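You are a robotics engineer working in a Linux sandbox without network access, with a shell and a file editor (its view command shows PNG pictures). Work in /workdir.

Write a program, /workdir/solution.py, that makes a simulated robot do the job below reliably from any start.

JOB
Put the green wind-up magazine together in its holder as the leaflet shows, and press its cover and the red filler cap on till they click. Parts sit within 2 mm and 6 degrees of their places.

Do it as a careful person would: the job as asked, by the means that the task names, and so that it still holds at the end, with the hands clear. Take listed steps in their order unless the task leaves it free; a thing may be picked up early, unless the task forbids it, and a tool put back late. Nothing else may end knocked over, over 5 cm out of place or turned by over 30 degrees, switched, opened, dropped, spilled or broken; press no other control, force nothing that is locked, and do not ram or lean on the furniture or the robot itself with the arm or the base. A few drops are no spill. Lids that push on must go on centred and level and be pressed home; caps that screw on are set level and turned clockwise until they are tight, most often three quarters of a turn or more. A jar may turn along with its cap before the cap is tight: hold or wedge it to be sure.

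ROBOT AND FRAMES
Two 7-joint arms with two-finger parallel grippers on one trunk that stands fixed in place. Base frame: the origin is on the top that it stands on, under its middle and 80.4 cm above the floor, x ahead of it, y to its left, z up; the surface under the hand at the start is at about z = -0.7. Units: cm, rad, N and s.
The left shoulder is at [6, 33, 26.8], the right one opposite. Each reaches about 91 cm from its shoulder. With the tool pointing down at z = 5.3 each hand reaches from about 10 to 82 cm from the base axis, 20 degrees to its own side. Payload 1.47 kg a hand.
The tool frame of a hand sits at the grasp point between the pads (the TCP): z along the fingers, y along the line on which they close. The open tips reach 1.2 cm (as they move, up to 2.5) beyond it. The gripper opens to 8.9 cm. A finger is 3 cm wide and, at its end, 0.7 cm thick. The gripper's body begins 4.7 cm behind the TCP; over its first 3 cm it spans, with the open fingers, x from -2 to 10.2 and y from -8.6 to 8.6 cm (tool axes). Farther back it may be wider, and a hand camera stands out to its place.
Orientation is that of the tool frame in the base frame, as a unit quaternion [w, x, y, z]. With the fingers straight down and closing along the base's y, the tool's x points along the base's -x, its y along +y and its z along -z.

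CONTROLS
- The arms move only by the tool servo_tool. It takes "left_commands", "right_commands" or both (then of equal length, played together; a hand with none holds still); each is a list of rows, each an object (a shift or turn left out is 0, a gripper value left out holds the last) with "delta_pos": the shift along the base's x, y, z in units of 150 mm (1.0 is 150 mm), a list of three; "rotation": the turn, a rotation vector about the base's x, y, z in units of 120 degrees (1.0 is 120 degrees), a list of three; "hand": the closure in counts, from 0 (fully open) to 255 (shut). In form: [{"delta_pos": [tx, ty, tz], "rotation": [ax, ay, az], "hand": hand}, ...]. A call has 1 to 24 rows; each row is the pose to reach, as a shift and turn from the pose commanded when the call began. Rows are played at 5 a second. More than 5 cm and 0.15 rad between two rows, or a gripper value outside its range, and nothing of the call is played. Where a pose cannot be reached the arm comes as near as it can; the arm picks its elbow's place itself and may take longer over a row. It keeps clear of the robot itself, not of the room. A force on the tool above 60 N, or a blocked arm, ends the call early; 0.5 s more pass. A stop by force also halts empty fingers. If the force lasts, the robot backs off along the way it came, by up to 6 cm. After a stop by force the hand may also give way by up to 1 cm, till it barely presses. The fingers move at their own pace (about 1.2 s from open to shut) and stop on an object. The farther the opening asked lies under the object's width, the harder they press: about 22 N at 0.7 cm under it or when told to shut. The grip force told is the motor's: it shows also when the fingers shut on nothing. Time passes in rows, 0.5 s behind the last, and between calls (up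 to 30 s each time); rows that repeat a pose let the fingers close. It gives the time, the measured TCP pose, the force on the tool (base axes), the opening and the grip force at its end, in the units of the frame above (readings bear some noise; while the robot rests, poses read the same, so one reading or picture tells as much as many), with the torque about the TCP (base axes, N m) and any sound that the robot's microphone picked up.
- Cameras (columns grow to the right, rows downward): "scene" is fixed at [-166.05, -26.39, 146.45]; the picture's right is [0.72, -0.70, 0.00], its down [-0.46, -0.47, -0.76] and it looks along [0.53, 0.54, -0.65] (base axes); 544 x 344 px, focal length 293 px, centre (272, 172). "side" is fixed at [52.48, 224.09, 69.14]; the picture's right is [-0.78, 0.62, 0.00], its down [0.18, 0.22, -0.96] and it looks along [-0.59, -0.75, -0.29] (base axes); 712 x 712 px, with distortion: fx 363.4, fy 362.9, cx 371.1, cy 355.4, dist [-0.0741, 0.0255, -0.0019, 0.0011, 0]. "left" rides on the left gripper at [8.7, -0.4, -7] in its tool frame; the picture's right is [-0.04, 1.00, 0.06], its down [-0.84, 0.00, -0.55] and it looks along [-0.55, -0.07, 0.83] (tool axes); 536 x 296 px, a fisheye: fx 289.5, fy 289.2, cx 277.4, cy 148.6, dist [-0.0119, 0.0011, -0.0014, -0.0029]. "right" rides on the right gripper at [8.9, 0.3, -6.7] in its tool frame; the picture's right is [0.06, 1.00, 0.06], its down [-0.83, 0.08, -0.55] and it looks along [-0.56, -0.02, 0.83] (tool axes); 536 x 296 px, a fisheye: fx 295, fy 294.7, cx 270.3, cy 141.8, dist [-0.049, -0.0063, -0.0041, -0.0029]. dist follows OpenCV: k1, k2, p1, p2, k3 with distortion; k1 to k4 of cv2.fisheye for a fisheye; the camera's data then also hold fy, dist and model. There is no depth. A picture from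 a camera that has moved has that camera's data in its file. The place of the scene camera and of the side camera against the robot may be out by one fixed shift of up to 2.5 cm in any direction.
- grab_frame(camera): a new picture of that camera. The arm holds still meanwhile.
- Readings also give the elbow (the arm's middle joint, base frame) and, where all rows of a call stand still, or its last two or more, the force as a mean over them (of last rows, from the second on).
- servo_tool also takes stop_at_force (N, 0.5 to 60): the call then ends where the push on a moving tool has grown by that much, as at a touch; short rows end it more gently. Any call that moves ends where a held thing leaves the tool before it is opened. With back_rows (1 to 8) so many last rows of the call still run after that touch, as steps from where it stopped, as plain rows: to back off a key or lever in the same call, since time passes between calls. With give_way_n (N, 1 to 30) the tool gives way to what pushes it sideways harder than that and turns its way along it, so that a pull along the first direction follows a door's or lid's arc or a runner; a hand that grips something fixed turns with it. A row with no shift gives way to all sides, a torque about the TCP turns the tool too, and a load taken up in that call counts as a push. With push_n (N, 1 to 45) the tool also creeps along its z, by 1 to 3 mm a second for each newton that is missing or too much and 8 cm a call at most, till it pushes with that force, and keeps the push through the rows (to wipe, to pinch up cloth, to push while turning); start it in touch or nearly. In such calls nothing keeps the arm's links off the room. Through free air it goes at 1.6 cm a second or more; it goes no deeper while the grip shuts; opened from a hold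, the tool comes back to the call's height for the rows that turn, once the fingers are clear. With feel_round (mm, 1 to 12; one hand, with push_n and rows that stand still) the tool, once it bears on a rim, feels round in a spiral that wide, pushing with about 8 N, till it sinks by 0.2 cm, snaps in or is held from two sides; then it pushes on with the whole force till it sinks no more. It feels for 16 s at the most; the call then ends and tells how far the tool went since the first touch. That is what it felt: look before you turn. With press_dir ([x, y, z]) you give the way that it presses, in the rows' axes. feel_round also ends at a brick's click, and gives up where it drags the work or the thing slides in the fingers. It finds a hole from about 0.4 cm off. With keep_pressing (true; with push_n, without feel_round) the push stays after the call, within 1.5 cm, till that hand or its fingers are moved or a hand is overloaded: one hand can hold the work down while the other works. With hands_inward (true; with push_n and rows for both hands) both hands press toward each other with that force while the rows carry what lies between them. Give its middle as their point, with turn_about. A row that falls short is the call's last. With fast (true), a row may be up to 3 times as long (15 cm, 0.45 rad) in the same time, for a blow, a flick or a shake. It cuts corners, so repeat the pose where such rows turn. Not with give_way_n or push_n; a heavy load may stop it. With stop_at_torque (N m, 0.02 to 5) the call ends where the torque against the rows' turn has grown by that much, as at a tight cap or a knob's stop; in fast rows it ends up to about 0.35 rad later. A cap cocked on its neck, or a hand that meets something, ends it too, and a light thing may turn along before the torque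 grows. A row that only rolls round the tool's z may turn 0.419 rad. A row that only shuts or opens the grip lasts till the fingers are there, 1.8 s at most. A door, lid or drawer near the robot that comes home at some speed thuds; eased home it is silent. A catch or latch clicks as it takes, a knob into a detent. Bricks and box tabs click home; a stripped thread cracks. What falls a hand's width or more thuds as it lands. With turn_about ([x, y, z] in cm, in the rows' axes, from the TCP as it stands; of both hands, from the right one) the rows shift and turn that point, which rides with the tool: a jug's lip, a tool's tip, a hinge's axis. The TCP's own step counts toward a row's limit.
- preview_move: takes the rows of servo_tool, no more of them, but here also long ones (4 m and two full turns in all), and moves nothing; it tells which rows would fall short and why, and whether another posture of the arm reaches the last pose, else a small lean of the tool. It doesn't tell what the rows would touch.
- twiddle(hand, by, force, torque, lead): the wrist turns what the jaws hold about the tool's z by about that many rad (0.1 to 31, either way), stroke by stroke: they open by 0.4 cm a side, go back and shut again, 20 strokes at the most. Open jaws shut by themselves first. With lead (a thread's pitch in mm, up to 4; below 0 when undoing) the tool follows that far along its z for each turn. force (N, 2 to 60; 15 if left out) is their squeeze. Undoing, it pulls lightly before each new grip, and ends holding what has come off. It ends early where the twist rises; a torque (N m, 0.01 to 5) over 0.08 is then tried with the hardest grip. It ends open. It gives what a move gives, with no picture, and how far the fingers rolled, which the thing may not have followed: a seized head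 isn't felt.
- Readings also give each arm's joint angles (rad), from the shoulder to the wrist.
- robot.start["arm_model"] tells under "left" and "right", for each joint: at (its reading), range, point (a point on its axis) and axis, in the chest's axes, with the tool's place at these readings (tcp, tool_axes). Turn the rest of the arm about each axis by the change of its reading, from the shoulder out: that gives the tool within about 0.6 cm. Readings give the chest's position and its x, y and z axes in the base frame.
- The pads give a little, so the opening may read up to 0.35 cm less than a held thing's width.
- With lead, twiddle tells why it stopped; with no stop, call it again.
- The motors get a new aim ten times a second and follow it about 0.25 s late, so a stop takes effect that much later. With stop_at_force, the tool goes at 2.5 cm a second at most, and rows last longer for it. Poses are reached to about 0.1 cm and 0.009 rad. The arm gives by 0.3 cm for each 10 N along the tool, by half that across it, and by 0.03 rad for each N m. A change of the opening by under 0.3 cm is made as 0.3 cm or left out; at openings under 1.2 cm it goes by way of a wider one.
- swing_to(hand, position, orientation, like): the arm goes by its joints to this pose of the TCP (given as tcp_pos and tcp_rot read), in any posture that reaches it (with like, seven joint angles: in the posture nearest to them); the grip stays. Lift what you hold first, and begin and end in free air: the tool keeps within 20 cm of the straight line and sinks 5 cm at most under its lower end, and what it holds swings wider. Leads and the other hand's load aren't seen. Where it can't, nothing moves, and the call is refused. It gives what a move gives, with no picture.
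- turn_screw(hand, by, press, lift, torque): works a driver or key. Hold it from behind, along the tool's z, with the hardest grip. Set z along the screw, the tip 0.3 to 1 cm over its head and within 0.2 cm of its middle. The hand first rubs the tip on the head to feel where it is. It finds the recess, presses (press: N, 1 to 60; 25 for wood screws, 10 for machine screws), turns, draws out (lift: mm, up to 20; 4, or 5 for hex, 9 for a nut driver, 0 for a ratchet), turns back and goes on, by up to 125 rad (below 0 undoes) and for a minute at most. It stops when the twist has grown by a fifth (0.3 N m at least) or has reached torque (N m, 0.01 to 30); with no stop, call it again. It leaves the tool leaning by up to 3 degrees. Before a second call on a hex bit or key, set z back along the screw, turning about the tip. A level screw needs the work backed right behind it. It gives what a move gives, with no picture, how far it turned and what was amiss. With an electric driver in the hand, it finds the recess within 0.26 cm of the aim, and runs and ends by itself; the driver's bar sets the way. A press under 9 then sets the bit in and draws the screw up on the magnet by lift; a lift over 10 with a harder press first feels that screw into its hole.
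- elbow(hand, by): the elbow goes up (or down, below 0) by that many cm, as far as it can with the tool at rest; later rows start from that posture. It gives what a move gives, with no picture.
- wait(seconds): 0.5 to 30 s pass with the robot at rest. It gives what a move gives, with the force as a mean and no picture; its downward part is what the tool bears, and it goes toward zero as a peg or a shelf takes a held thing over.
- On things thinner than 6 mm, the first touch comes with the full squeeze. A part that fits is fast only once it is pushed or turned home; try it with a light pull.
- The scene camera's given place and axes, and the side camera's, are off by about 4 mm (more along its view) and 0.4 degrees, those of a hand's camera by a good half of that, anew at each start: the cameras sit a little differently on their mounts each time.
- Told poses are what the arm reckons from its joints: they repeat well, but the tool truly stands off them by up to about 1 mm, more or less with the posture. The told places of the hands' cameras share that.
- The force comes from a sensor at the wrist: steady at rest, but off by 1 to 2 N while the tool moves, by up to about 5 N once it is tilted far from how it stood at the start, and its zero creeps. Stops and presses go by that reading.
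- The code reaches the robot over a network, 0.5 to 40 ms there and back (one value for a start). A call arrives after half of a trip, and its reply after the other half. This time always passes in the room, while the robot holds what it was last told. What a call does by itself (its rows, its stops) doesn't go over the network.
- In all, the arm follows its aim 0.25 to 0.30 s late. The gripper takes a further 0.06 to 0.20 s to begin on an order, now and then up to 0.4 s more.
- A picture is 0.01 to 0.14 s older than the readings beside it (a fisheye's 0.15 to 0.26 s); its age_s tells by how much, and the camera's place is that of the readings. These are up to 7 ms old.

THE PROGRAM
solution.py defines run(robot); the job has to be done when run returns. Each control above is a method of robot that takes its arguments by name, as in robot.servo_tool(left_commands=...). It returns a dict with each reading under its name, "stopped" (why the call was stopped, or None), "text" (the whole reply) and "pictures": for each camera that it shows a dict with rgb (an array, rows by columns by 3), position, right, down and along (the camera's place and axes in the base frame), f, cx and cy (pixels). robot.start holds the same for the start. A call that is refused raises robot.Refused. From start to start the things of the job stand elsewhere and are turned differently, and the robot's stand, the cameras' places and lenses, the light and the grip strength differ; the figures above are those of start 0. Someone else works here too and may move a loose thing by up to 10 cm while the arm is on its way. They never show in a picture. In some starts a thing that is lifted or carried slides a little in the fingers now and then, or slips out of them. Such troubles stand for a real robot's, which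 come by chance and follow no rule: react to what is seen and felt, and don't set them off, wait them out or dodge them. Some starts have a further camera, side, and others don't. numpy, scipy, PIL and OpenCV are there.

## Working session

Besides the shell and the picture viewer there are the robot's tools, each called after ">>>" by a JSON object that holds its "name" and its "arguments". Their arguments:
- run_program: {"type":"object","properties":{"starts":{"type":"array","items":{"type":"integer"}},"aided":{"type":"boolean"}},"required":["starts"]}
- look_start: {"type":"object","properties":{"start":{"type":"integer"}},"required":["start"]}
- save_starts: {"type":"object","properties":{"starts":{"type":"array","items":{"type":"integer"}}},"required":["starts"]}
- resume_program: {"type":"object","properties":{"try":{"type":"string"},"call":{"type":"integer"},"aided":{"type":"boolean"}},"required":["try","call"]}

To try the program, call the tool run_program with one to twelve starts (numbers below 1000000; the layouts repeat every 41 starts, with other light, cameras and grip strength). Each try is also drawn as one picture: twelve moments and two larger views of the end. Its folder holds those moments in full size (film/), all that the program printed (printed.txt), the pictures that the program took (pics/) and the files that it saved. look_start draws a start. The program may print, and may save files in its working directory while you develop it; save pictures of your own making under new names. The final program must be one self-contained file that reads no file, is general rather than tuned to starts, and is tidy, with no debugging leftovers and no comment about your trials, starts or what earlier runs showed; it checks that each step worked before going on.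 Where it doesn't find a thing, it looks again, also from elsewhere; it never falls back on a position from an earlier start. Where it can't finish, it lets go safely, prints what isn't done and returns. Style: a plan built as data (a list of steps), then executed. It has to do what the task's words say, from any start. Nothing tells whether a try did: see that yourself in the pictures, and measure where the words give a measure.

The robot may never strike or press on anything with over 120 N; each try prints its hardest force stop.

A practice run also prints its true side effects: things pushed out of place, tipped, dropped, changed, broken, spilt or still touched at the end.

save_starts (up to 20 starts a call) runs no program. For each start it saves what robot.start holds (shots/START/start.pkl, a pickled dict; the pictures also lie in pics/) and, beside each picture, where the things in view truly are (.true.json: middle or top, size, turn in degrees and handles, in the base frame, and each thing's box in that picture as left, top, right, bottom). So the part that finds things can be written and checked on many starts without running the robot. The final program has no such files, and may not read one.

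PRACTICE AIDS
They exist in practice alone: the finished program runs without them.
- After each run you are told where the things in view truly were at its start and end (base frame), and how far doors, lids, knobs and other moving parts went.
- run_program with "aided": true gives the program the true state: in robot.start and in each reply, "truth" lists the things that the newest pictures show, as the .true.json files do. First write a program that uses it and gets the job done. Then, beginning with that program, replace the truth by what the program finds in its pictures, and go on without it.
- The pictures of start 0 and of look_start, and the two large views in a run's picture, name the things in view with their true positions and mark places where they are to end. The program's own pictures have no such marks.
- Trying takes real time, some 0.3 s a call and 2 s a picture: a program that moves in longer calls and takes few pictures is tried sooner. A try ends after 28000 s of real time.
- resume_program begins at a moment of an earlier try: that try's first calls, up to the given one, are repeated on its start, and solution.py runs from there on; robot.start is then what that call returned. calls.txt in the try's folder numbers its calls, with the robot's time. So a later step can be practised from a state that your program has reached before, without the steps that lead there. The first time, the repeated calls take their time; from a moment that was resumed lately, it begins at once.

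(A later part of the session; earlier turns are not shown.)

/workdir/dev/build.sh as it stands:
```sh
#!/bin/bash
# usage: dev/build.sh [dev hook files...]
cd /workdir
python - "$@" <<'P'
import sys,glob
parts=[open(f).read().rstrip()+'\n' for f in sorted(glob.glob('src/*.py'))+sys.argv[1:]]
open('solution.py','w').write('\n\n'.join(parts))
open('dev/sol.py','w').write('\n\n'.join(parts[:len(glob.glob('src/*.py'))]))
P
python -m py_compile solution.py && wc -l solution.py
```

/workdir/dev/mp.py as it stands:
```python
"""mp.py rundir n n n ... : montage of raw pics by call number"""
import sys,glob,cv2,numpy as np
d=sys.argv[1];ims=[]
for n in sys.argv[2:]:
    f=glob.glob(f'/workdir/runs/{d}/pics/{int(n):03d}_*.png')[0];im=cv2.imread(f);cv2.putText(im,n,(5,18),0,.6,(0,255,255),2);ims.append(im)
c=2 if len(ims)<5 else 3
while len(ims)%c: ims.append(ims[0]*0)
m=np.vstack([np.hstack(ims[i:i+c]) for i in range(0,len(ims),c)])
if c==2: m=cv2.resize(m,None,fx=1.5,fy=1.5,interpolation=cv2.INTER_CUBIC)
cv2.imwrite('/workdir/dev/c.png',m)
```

View /workdir/dev/c.png

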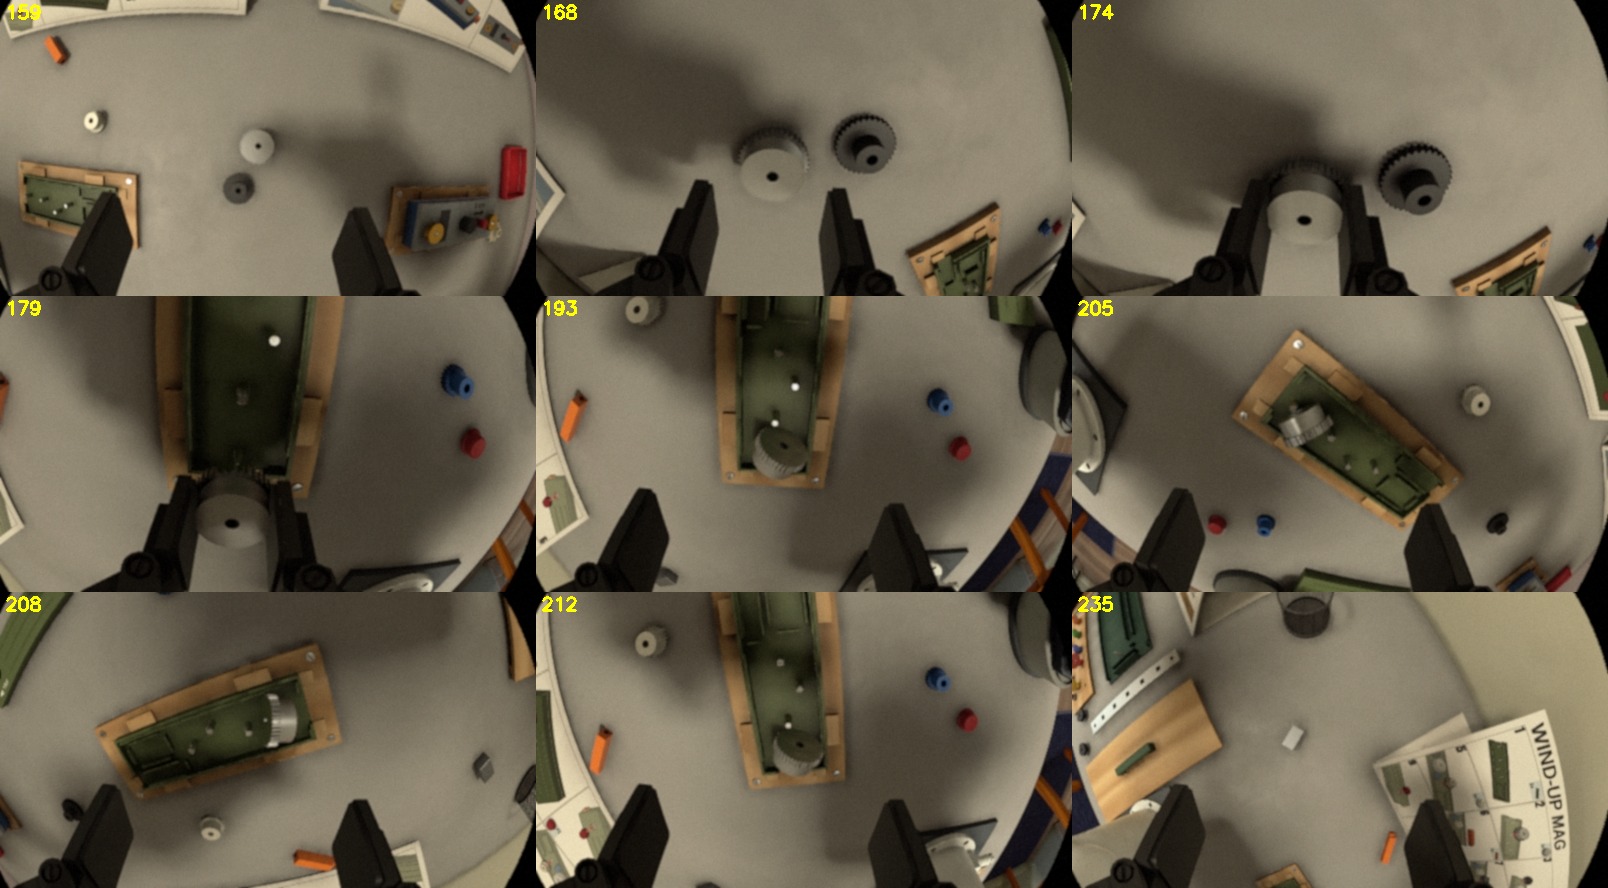

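```bash
cd /workdir; dev/build.sh dev/h_log.py; for r in 1046 1047; do paste <(grep grab_frame runs/043_start$r/calls.txt | cut -d' ' -f1) <(ls runs/043_start$r/pics | grep png | grep -v ^000 | cut -c1-5) | tail -n $([ $r = 1046 ] && echo 66 || echo 200) | head -$([ $r = 1046 ] && echo 66 || echo 48) | tr '\t\n' ': '; echo; done
```

```text
2127 solution.py
442:491_l 445:494_l 448:497_l 451:500_l 455:504_l 460:509_l 464:513_l 469:518_l 473:523_l 476:526_l 479:529_l 482:533_l 486:537_l 489:540_l 499:550_l 504:555_l 508:559_l 511:562_l 514:566_l 517:569_l 521:573_l 524:577_l 534:587_l 539:592_l 543:596_l 546:599_l 549:602_l 552:606_l 556:610_l 559:613_l 569:623_l 574:628_l 578:632_l 581:635_l 584:638_l 587:642_l 591:646_l 594:649_l 600:655_l 605:660_l 609:664_l 612:667_l 615:670_l 618:674_l 622:678_l 627:683_l 630:686_l 634:690_l 637:693_l 640:696_l 643:700_l 646:703_l 649:706_l 655:712_l 660:717_l 663:720_l 667:724_l 671:729_l 676:734_l 679:737_l 684:742_l 688:746_l 691:749_l 694:752_l 697:755_l 701:760_l 
8:009_r 19:023_r 23:028_r 29:035_r 33:040_r 38:046_r 48:059_l 52:065_l 55:068_l 59:073_l 63:078_l 67:082_l 71:087_l 75:091_l 96:118_r 99:121_r 104:126_r 108:131_r 114:138_r 120:144_r 124:149_r 134:160_r 139:166_r 142:170_r 147:175_r 152:181_r 163:193_r 168:199_r 171:202_r 175:206_r 179:211_r 184:216_r 187:219_r 191:223_r 194:227_r 200:233_r 204:238_r 207:241_r 213:248_r 216:251_r 224:260_r 227:263_r 235:271_r 239:276_r 244:281_r 247:284_r 251:288_r 261:299_l 
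```

>>> {"name": "run_program", "arguments": {"starts": [1043,1046,1047], "aided": true}}

```text
start 1043: the program ran to its end; ended at 730 s after 464 calls; force stops 0; side effects: none; picture: runs/044_start1043/film.png
truly, at the start (base frame, cm): winding wheel middle [33.0, -13.9, 0.0], turned -159.0 degrees; spring drum middle [37.8, -15.2, 0.0], turned -45.0 degrees; idler gear middle [14.1, 7.4, 0.0], turned -80.0 degrees; feed gear middle [37.6, 4.0, 0.0], turned 112.0 degrees; orange feed tube middle [46.5, 14.2, 0.0], turned 54.0 degrees; ballast weight middle [39.1, 38.3, 0.0], turned -144.0 degrees; green magazine cover middle [11.6, -9.8, -0.1], turned -68.0 degrees; magazine leaflet middle [60.8, 9.7, 11.9], turned -85.0 degrees; brass thumb nut middle [31.3, -36.4, 4.1], turned -84.0 degrees; green magazine shell middle [27.1, 7.3, 0.9], turned -84.0 degrees; loader leaflet middle [67.4, -39.1, 11.9], turned -84.0 degrees; black crank middle [32.5, -43.9, 4.7], turned -84.0 degrees; grey loader cover middle [32.4, -42.7, 3.0], turned -84.0 degrees; blue loader body middle [32.4, -43.3, 2.5], turned -84.0 degrees; brass thumb nut middle [32.7, -49.1, 4.1], turned -84.0 degrees
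truly, at the end (base frame, cm): feed gear middle [27.2, 6.1, 1.2], turned 117.0 degrees; orange feed tube middle [29.3, 1.8, 1.2], turned -84.0 degrees; ballast weight middle [26.8, 2.0, 1.2], turned 96.0 degrees; green magazine cover middle [27.1, 7.3, 1.7], turned -84.0 degrees; red filler cap middle [27.4, 2.3, 2.9], turned -135.0 degrees
The magazine is assembled.

start 1046: the program ran to its end; ended at 692 s after 438 calls; force stops 0; side effects: none; picture: runs/044_start1046/film.png
truly, at the start (base frame, cm): winding wheel middle [21.2, 2.6, 0.3], turned 164.0 degrees; spring drum middle [17.0, 10.0, 0.3], turned -51.0 degrees; idler gear middle [47.0, 1.9, 0.3], turned 87.0 degrees; feed gear middle [50.6, 8.6, 0.3], turned -5.0 degrees; orange feed tube middle [35.8, 23.9, 0.3], turned -47.0 degrees; ballast weight middle [29.8, 23.1, 0.3], turned -89.0 degrees; green magazine cover middle [40.6, -3.4, 0.2], turned -93.0 degrees; red filler cap middle [44.4, 29.7, 0.2], turned 12.0 degrees; pen pot middle [36.8, -28.2, 4.6], turned -10.0 degrees; magazine leaflet middle [66.2, 2.6, 14.1], turned -93.0 degrees; green magazine shell middle [30.0, 2.0, 1.3], turned -93.0 degrees; brass thumb nut middle [27.2, -47.0, 4.7], turned -93.0 degrees
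truly, at the end (base frame, cm): orange feed tube middle [31.5, -4.2, 1.6], turned -93.0 degrees; ballast weight middle [28.9, -3.6, 1.6], turned -93.0 degrees; green magazine cover middle [30.0, 2.1, 2.2], turned -93.0 degrees; red filler cap middle [29.5, -3.4, 3.4], turned -36.0 degrees
The magazine is assembled.

start 1047: the program ran to its end; ended at 664 s after 425 calls; force stops 0; side effects: none; picture: runs/044_start1047/film.png
truly, at the start (base frame, cm): winding wheel middle [12.8, 25.6, 0.4], turned -62.0 degrees; spring drum middle [15.9, 2.7, 0.4], turned 38.0 degrees; idler gear middle [28.0, -11.9, 0.4], turned -138.0 degrees; feed gear middle [28.5, -19.3, 0.4], turned -95.0 degrees; orange feed tube middle [30.6, 27.8, 0.4], turned -40.0 degrees; ballast weight middle [45.9, 7.5, 0.4], turned -61.0 degrees; green magazine cover middle [36.4, 7.9, 0.3], turned -96.0 degrees; red filler cap middle [17.4, -8.4, 0.3], turned -174.0 degrees; magazine leaflet middle [64.5, 1.8, 12.7], turned -87.0 degrees; green magazine shell middle [27.0, 3.0, 1.4], turned -86.0 degrees
truly, at the end (base frame, cm): winding wheel middle [12.8, 25.6, 0.4], turned -62.0 degrees; idler gear middle [28.0, -11.9, 0.4], turned -138.0 degrees; feed gear middle [28.5, -19.3, 0.4], turned -95.0 degrees; orange feed tube middle [30.6, 27.8, 0.4], turned -40.0 degrees; ballast weight middle [45.9, 7.5, 0.4], turned -61.0 degrees; green magazine cover middle [36.4, 7.9, 0.3], turned -96.0 degrees; red filler cap middle [17.4, -8.4, 0.3], turned -174.0 degrees
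Not done: seat the winding wheel; seat the idler gear; seat
```

```bash
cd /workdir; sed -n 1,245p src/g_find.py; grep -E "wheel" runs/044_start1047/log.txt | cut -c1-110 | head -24
```

```text
# ---------------------------------------------------------------- finding things

OPPONENTS = np.array([[1, -1, 0], [0, 1, -1], [1 / 3, 1 / 3, 1 / 3]], np.float32).T
FAINT, FAIR, CLEAR = 0.12, 0.3, 0.42  # merits of a sighting


def ground_grid(centre, half, cell, height):
    """Points of a level square, x along the first index."""
    steps = np.arange(-half, half + cell / 2, cell)
    return np.stack(np.meshgrid(centre[0] + steps, centre[1] + steps, [height], indexing="ij"), -1)[:, :, 0]


def frame_kernel(yaw, cell, outer, inner=(0, 0)):
    """Averages over a turned rectangle, less an inner one; both are given by their half sides."""
    points = np.abs(ground_grid((0, 0), cell * np.ceil(np.hypot(*outer) / cell), cell, 0) @ turn(yaw * UP))[..., :2]
    inside = np.all(points < outer, axis=-1) & ~np.all(points < inner, axis=-1)
    return (inside / inside.sum()).astype(np.float32)


def outline_score(field, outline, yaw, scale):
    """At each cell, how well an edge field shows the outline, turned and scaled to cells."""
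    points, along = (outline[:, :2] @ turn(-yaw * UP))[..., :2].swapaxes(0, 1)
    cells = np.round(points * scale).astype(int)
    half = np.abs(cells).max()
    kernel = np.zeros((2 * half + 1, 2 * half + 1, 2), np.float32)
    np.add.at(kernel, tuple(cells.T + half), across_field(along[:, ::-1]) / len(cells))
    return sum(cv2.filter2D(field[..., k], -1, kernel[..., k], borderType=cv2.BORDER_CONSTANT) for k in (0, 1))


def off_colour(colours, shape):
    return np.abs(colours - colours.clip(*np.array(shape.colour).T)) @ (2, 1.5, 1)


def in_holder(holder):
    shell = Thing(SHELL, holder.position)
    shell.state = holder.state
    return shell


class Overview:
    """A view from high above the bench, with the pixels that show the bare top."""
    SPAN = 36  # how far to either side of the camera it is searched

    def __init__(self, view, robot_spheres):
        self.view = view
        view.blot_out(robot_spheres)
        colours = np.log(cv2.GaussianBlur(view.image, (0, 0), 1.2) + 0.1)
        slope = np.linalg.norm(np.gradient(colours, axis=(0, 1)), axis=(0, 3))
        smooth = ndimage.binary_erosion(slope < 0.025 + 2.5 * np.percentile(slope, 25), iterations=2, border_value=1)
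        lit = smooth & (view.image.mean(2) > 0.25)
        middle = lit & (view.open > 0)
        middle[:, :120] = middle[:, -120:] = False
        colours = cv2.GaussianBlur(np.log(view.image + 0.03) @ OPPONENTS, (0, 0), 2.3)
        self.colour = np.median(colours[middle if middle.any() else ...].reshape(-1, 3), axis=0)
        self.chroma = np.linalg.norm((colours - self.colour)[..., :2], axis=2)
        patches = ndimage.label(lit & (self.chroma < 0.15))[0]
        areas = np.bincount(patches.ravel(), weights=patches.ravel() > 0)
        self.bare = ndimage.binary_dilation(areas[patches] > 0.2 * areas.max(), iterations=3).astype(np.uint8)

    def shows(self, points):
        return self.view.sees(points) & np.all(abs(points - self.view.eye)[:, :2] < self.SPAN - 3, axis=1)

    def colours_at(self, points):
        """Log red/green, green/blue and brightness, less those of the bench."""
        return np.log(sample(cv2.blur(self.view.image, (5, 5)), self.view.project(points)) + 0.03) @ OPPONENTS - self.colour

    def from_above(self, height, cell):
        """A level grid under the camera, and on it: what is seen, colours, edges and the share of bare bench near by."""
        grid = ground_grid(self.view.eye, self.SPAN, cell, height)
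        pixels, seen = self.view.project(grid), self.view.sees(grid)
        image = sample(self.view.image, pixels)
        field = cv2.GaussianBlur(edge_field(image, seen if seen.any() else ...), (0, 0), 0.6) * seen[..., None]
        bare, weight = (cv2.blur(mask.astype(np.float32), (36, 36))
                        for mask in (sample(self.bare, pixels) * seen, seen))
        return grid, seen, np.log(image + 0.03) @ OPPONENTS - self.colour, field, bare / (weight + 1e-3)

    def spot_holder(self, level):
        """Looks for a green oblong in a frame of wood."""
        cell = 0.4
        grid, seen, colours, _, _ = self.from_above(level + 1.2, cell)
        red, yellow = colours[..., 0].clip(-0.3, 0.35) * seen, (colours @ (0.3, 1, 0)).clip(0, 0.3) * seen
        best, holder = 0.11, None
        for yaw in np.radians(np.arange(-180, 0, 3)):
            inside, frame = frame_kernel(yaw, cell, (8.3, 2.8)), frame_kernel(yaw, cell, (10.6, 4.4), (8.7, 3.1))
            outside = frame_kernel(yaw, cell, (12.5, 6.2), (11.3, 5.0))
            score = np.minimum(cv2.filter2D(red, -1, frame) - cv2.filter2D(red, -1, inside),
                               1.5 * (cv2.filter2D(yellow, -1, inside) - cv2.filter2D(yellow, -1, outside)))
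            score *= cv2.filter2D(yellow, -1, frame) > 0.14
            if score.max() > best:
                best, holder = score.max(), Thing(HOLDER, grid.reshape(-1, 3)[score.argmax()] - 0.3 * UP, yaw)
        if holder:
            fit([self.view], [holder, in_holder(holder)], holder.free(2, X, Y) + holder.free(0.1, YAW, SCALE),
                (8, 6, 4, 3), tinted=True)
        return holder

    def spot_part(self, like):
        """The best few places that show the outline and colour of a part which lies as high as `like`."""
        shape, body = like.shape, like.shape.solids[0]
        cell = 0.4 if shape is COVER else 0.2
        solids = shape.solids[:2] if shape.turns == ROUND else [body]
        yaws = [0.0] if shape.turns == ROUND else np.arange(0, np.pi, 1.5 * cell / body.high[0])
        scores = 0
        for solid in solids[::-1]:
            grid, seen, colours, field, bare = self.from_above(round(like.world(solid.high)[2], 1), cell)
            outline = solid.edges(500 * UP, 0.5 * cell)
            scores += np.array([outline_score(field, outline, yaw, like.state[SCALE] / cell) for yaw in yaws])
        colours = cv2.GaussianBlur(colours, (0, 0), 0.5 * body.high[1] / cell)
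        setting = bare.clip(0, 0.35) - 0.35 - off_colour(colours, shape)
        merit = (scores.max(0) / len(solids) + setting) * seen
        peaks = np.argwhere((merit == ndimage.maximum_filter(merit, 15)) & (merit > 0.15))
        return [(merit[i, j], setting[i, j],
                 Thing(shape, np.r_[grid[i, j, :2], like.state[Z]], yaws[scores[:, i, j].argmax()], like.size))
                for i, j in sorted(peaks, key=lambda peak: -merit[tuple(peak)])[:12]]


def find_part(overviews, like, others, doubt):
    """The part at the place, not taken by another thing, that the pictures bear out best, with its merit.

    `doubt(place)` counts against a place; from 1 on it rules the place out. If `like` was clearly seen, its place is favoured.
    """
    spots = sorted((spot for overview in overviews for spot in overview.spot_part(like)), key=lambda spot: -spot[0])
    if like.merit > CLEAR:
        spots.insert(0, (like.merit, 0.15, like))
    tried = []
    for _, setting, part in spots:
        if len(tried) >= (10 if any(merit > CLEAR for merit, _ in tried) else 40):
            break
        if doubt(part.position) >= 1 or any(other.covers(part.position) for other in others):
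            continue
        if any(np.linalg.norm(part.position - thing.position) < 0.35 for _, thing in tried if thing is not like):
            continue
        supports = []
        for view in (overview.view for overview in overviews):
            if view.sees(part.position[None] + UP).all():
                trial = part.moved_to(part.pose)
                measure([view], trial, others, (3, 2, 1.5))
                supports.append(support([view], trial, others))
        supports = sorted(supports)[len(supports) // 3:]
        tried.append((setting - doubt(part.position) + sum(supports) / (len(supports) + 0.25), part))
    return max(tried, key=lambda entry: entry[0], default=(0.0, None))


def likely_middles(overviews, shape, middles, around):
    """Those middles at which most pictures show the part's colour and no bare bench, in small clusters."""
    votes = np.zeros(len(middles))
    for overview in overviews:
        view = overview.view
        wrong = (off_colour(overview.colours_at(middles), shape) > 0.45) | (sample(overview.bare, view.project(middles)) > 0)
        hidden = np.any([other.hides(middles, view.eye, 0.3) for other in around], axis=0)
        votes += np.where(wrong, -1.5, 1) * (view.sees(middles) & ~hidden)
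    middles = middles[votes > 0]
    tiles = middles[:, :2] // 5
    return [middles[(tiles == tile).all(1)] for tile in np.unique(tiles, axis=0)]


def lies_among(views, like, middles, tilt, level):
    """The part at that tilt in each heading, at that of the close-set middles which suits it best; each with a score.

    With a `level`, it rests at that height.
    """
    shape, centre = like.shape, middles.mean(0)
    shifts = [view.project(middles) - view.project(centre) for view in views]
    count = 1 if shape.turns == ROUND and not tilt % np.pi else int(10 + 7 * max(solid.high[0] for solid in shape.solids))
    for heading in 2 * np.pi * np.arange(count) / count:
        part = like.moved_to(Pose(centre, turn(heading * UP) @ turn([tilt, 0, 0])))
        part.state[:3] += centre - part.middle
        if level is not None:
            part.state[Z] += level - part.underside()
        scores = 0
        for view, shift in zip(views, shifts):
            edges = part.edges(view.eye, 2 * shape.spacing)
            pixels, across = view.trace(part, edges[~part.hides(part.world(edges[:, 0]), view.eye)])
            scores += np.tensordot(sample(view.crisp_field, pixels + shift[:, None]), across) / len(pixels)
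        part.state[:3] += middles[scores.argmax()] - centre
        yield scores.max(), part


def fitted_lie(overviews, part, around, on_bench):
    """The part, fitted to the pictures and given its merit."""
    unknowns = part.free(0.3, X, Y) + part.free(0.2, YAW) * (part.shape.turns < ROUND or 0.1 < part.tilt < 3)
    unknowns += part.free(0.04, Z) if on_bench else part.free(0.3, Z) + part.free(0.2, ROLL, NOD)
    part.merit = fit([overview.view for overview in overviews], [part], unknowns, (6, 4, 3, 2, 1.5), around)
    part.merit -= 0.4 * np.median([off_colour(overview.colours_at(part.middle), part.shape) for overview in overviews])
    return part


def fitted_lies(overviews, like, middles, tilts, around, level=None):
    """For each tilt, the part in its likeliest few poses near these middles."""
    views, clusters = [overview.view for overview in overviews], likely_middles(overviews, like.shape, middles, around)
    for tilt in tilts:
        guesses = [guess for cluster in clusters for guess in lies_among(views, like, cluster, tilt, level)]
        for _, part in sorted(guesses, key=lambda guess: -guess[0])[:5]:
            yield fitted_lie(overviews, part, around, level is not None)


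def possible_lies(overviews, like, holder, around):
    """The ways in which the part may lie near where `like` is, on the bench or on the holder; each with its merit."""
    shape, level = like.shape, holder.world(-PLATE * UP)[2]
    if overviews and like.merit and like.tilt < 0.1:
        unmoved = like.moved_to(like.pose.at_height(level))
        measure([overview.view for overview in overviews], unmoved, around)
        yield fitted_lie(overviews, unmoved, around, True)
    flat = ground_grid(like.position, 13, 0.25, level + 0.9).reshape(-1, 3)
    yield from fitted_lies(overviews, like, flat, shape.tilts, around, level)
    raised = np.vstack([ground_grid(like.position, 11, 0.35, level + z).reshape(-1, 3) for z in np.arange(1.1, 5, 0.35)])
    raised = raised[np.all(abs(holder.local(raised)[:, :2]) < HOLDER.solids[0].high[:2] + 1.5, axis=1)]
    tilts = np.pi / 6 * (np.arange(-1, 2) if shape is COVER else np.arange(12 if shape.turns == 1 else 7))
    for part in fitted_lies(overviews, like, raised, tilts, around):
        part.merit -= 0.05 + max(0, level - 0.15 - part.underside())
        yield part


def shell_near(views, last):
    """The shell in the pose near that of `last` which the pictures bear out best, with its merit."""
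    trials = [last.moved_to(Pose(last.world(np.array([0, aside, 0.3])), last.pose.axes).turned(angle))
              for aside, angle in product((-2.4, -1.2, 0, 1.2, 2.4), (-0.2, 0, 0.2))]
    for trial in trials:
        fit(views, [trial], trial.free(1, X, Y) + trial.free(0.2, YAW), (20, 14, 10, 7), tinted=True)
    trials.append(last.moved_to(last.pose))
    for trial in trials:
        trial.merit = fit(views, [trial], trial.free(0.3, X, Y, Z) + trial.free(0.1, YAW, ROLL, NOD), (6, 4, 3, 2, 1.5))
    return max(trials, key=lambda trial: trial.merit)


def right_way_round(views, part, around):
    """The part as it is or turned end for end, whichever the pictures bear out better."""
    def merit(trial):
        total = 0.0
        for view in views:
            measure([view], trial, around)
            total += support([view], trial, around)
        return total

    return max((part.moved_to(part.pose.turned(angle)) for angle in (0, np.pi)), key=merit)


def calibrate(views, holder, unknowns, around=()):
    """Fits those unknowns of the holder together with the errors in the cameras' mountings."""
    things = [holder, in_holder(holder)]
    for error in {id(view.mount_error): view.mount_error for view in views}.values():
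        unknowns = unknowns + [(error, index, 0.2 if index < 3 else 0.004) for index in range(6)]
    fit(views, things, unknowns, (14, 10, 7, 5, 3, 2), around, tinted=True)
    return fit(views, things, unknowns, (3, 2, 2, 1.5, 1.5), around)


find_part winding wheel [0.32] true -0.13,53.13,0.17 (1.6s)
find_part winding wheel [0.23] true -0.46,53.03,-0.01 (0.1s)
===== seat the winding wheel #163
  #168 pic 028_wheel
find_part winding wheel [0.00] NONE (0.1s)
  #171 pic 029_wheel
find_part winding wheel [0.17] true 0.14,53.27,-0.01 (0.3s)
PRINT Trying to seat the winding wheel: the winding wheel was not found.
  #175 pic 030_wheel
  #179 pic 031_wheel
  #184 pic 032_wheel
  #187 pic 033_wheel
  #191 pic 034_wheel
  #194 pic 035_wheel
  #200 pic 036_wheel
find_part winding wheel [0.22] true 5.42,27.19,-0.01 (1.3s)
  #203 pic 037_wheel
find_part winding wheel [0.13] true 5.40,27.20,-0.01 (0.1s)
  #207 pic 038_wheel
find_part winding wheel [0.11] true 5.40,27.20,-0.01 (0.2s)
  #210 pic 039_wheel
  #213 pic 040_wheel
PRINT Trying to seat the winding wheel: the winding wheel was not found.
  #217 pic 041_wheel
```

```bash
cd /workdir; wc -l src/*.py; cat dev/build.sh
```

```text
    84 src/a_head.py
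    75 src/b_solids.py
   139 src/c_shapes.py
   172 src/d_fit.py
   217 src/e_arm.py
   119 src/f_space.py
   278 src/g_find.py
   390 src/h_bench.py
   567 src/i_job.py
  2041 total
#!/bin/bash
# usage: dev/build.sh [dev hook files...]
cd /workdir
python - "$@" <<'P'
import sys,glob
parts=[open(f).read().rstrip()+'\n' for f in sorted(glob.glob('src/*.py'))+sys.argv[1:]]
open('solution.py','w').write('\n\n'.join(parts))
open('dev/sol.py','w').write('\n\n'.join(parts[:len(glob.glob('src/*.py'))]))
P
python -m py_compile solution.py && wc -l solution.py
```

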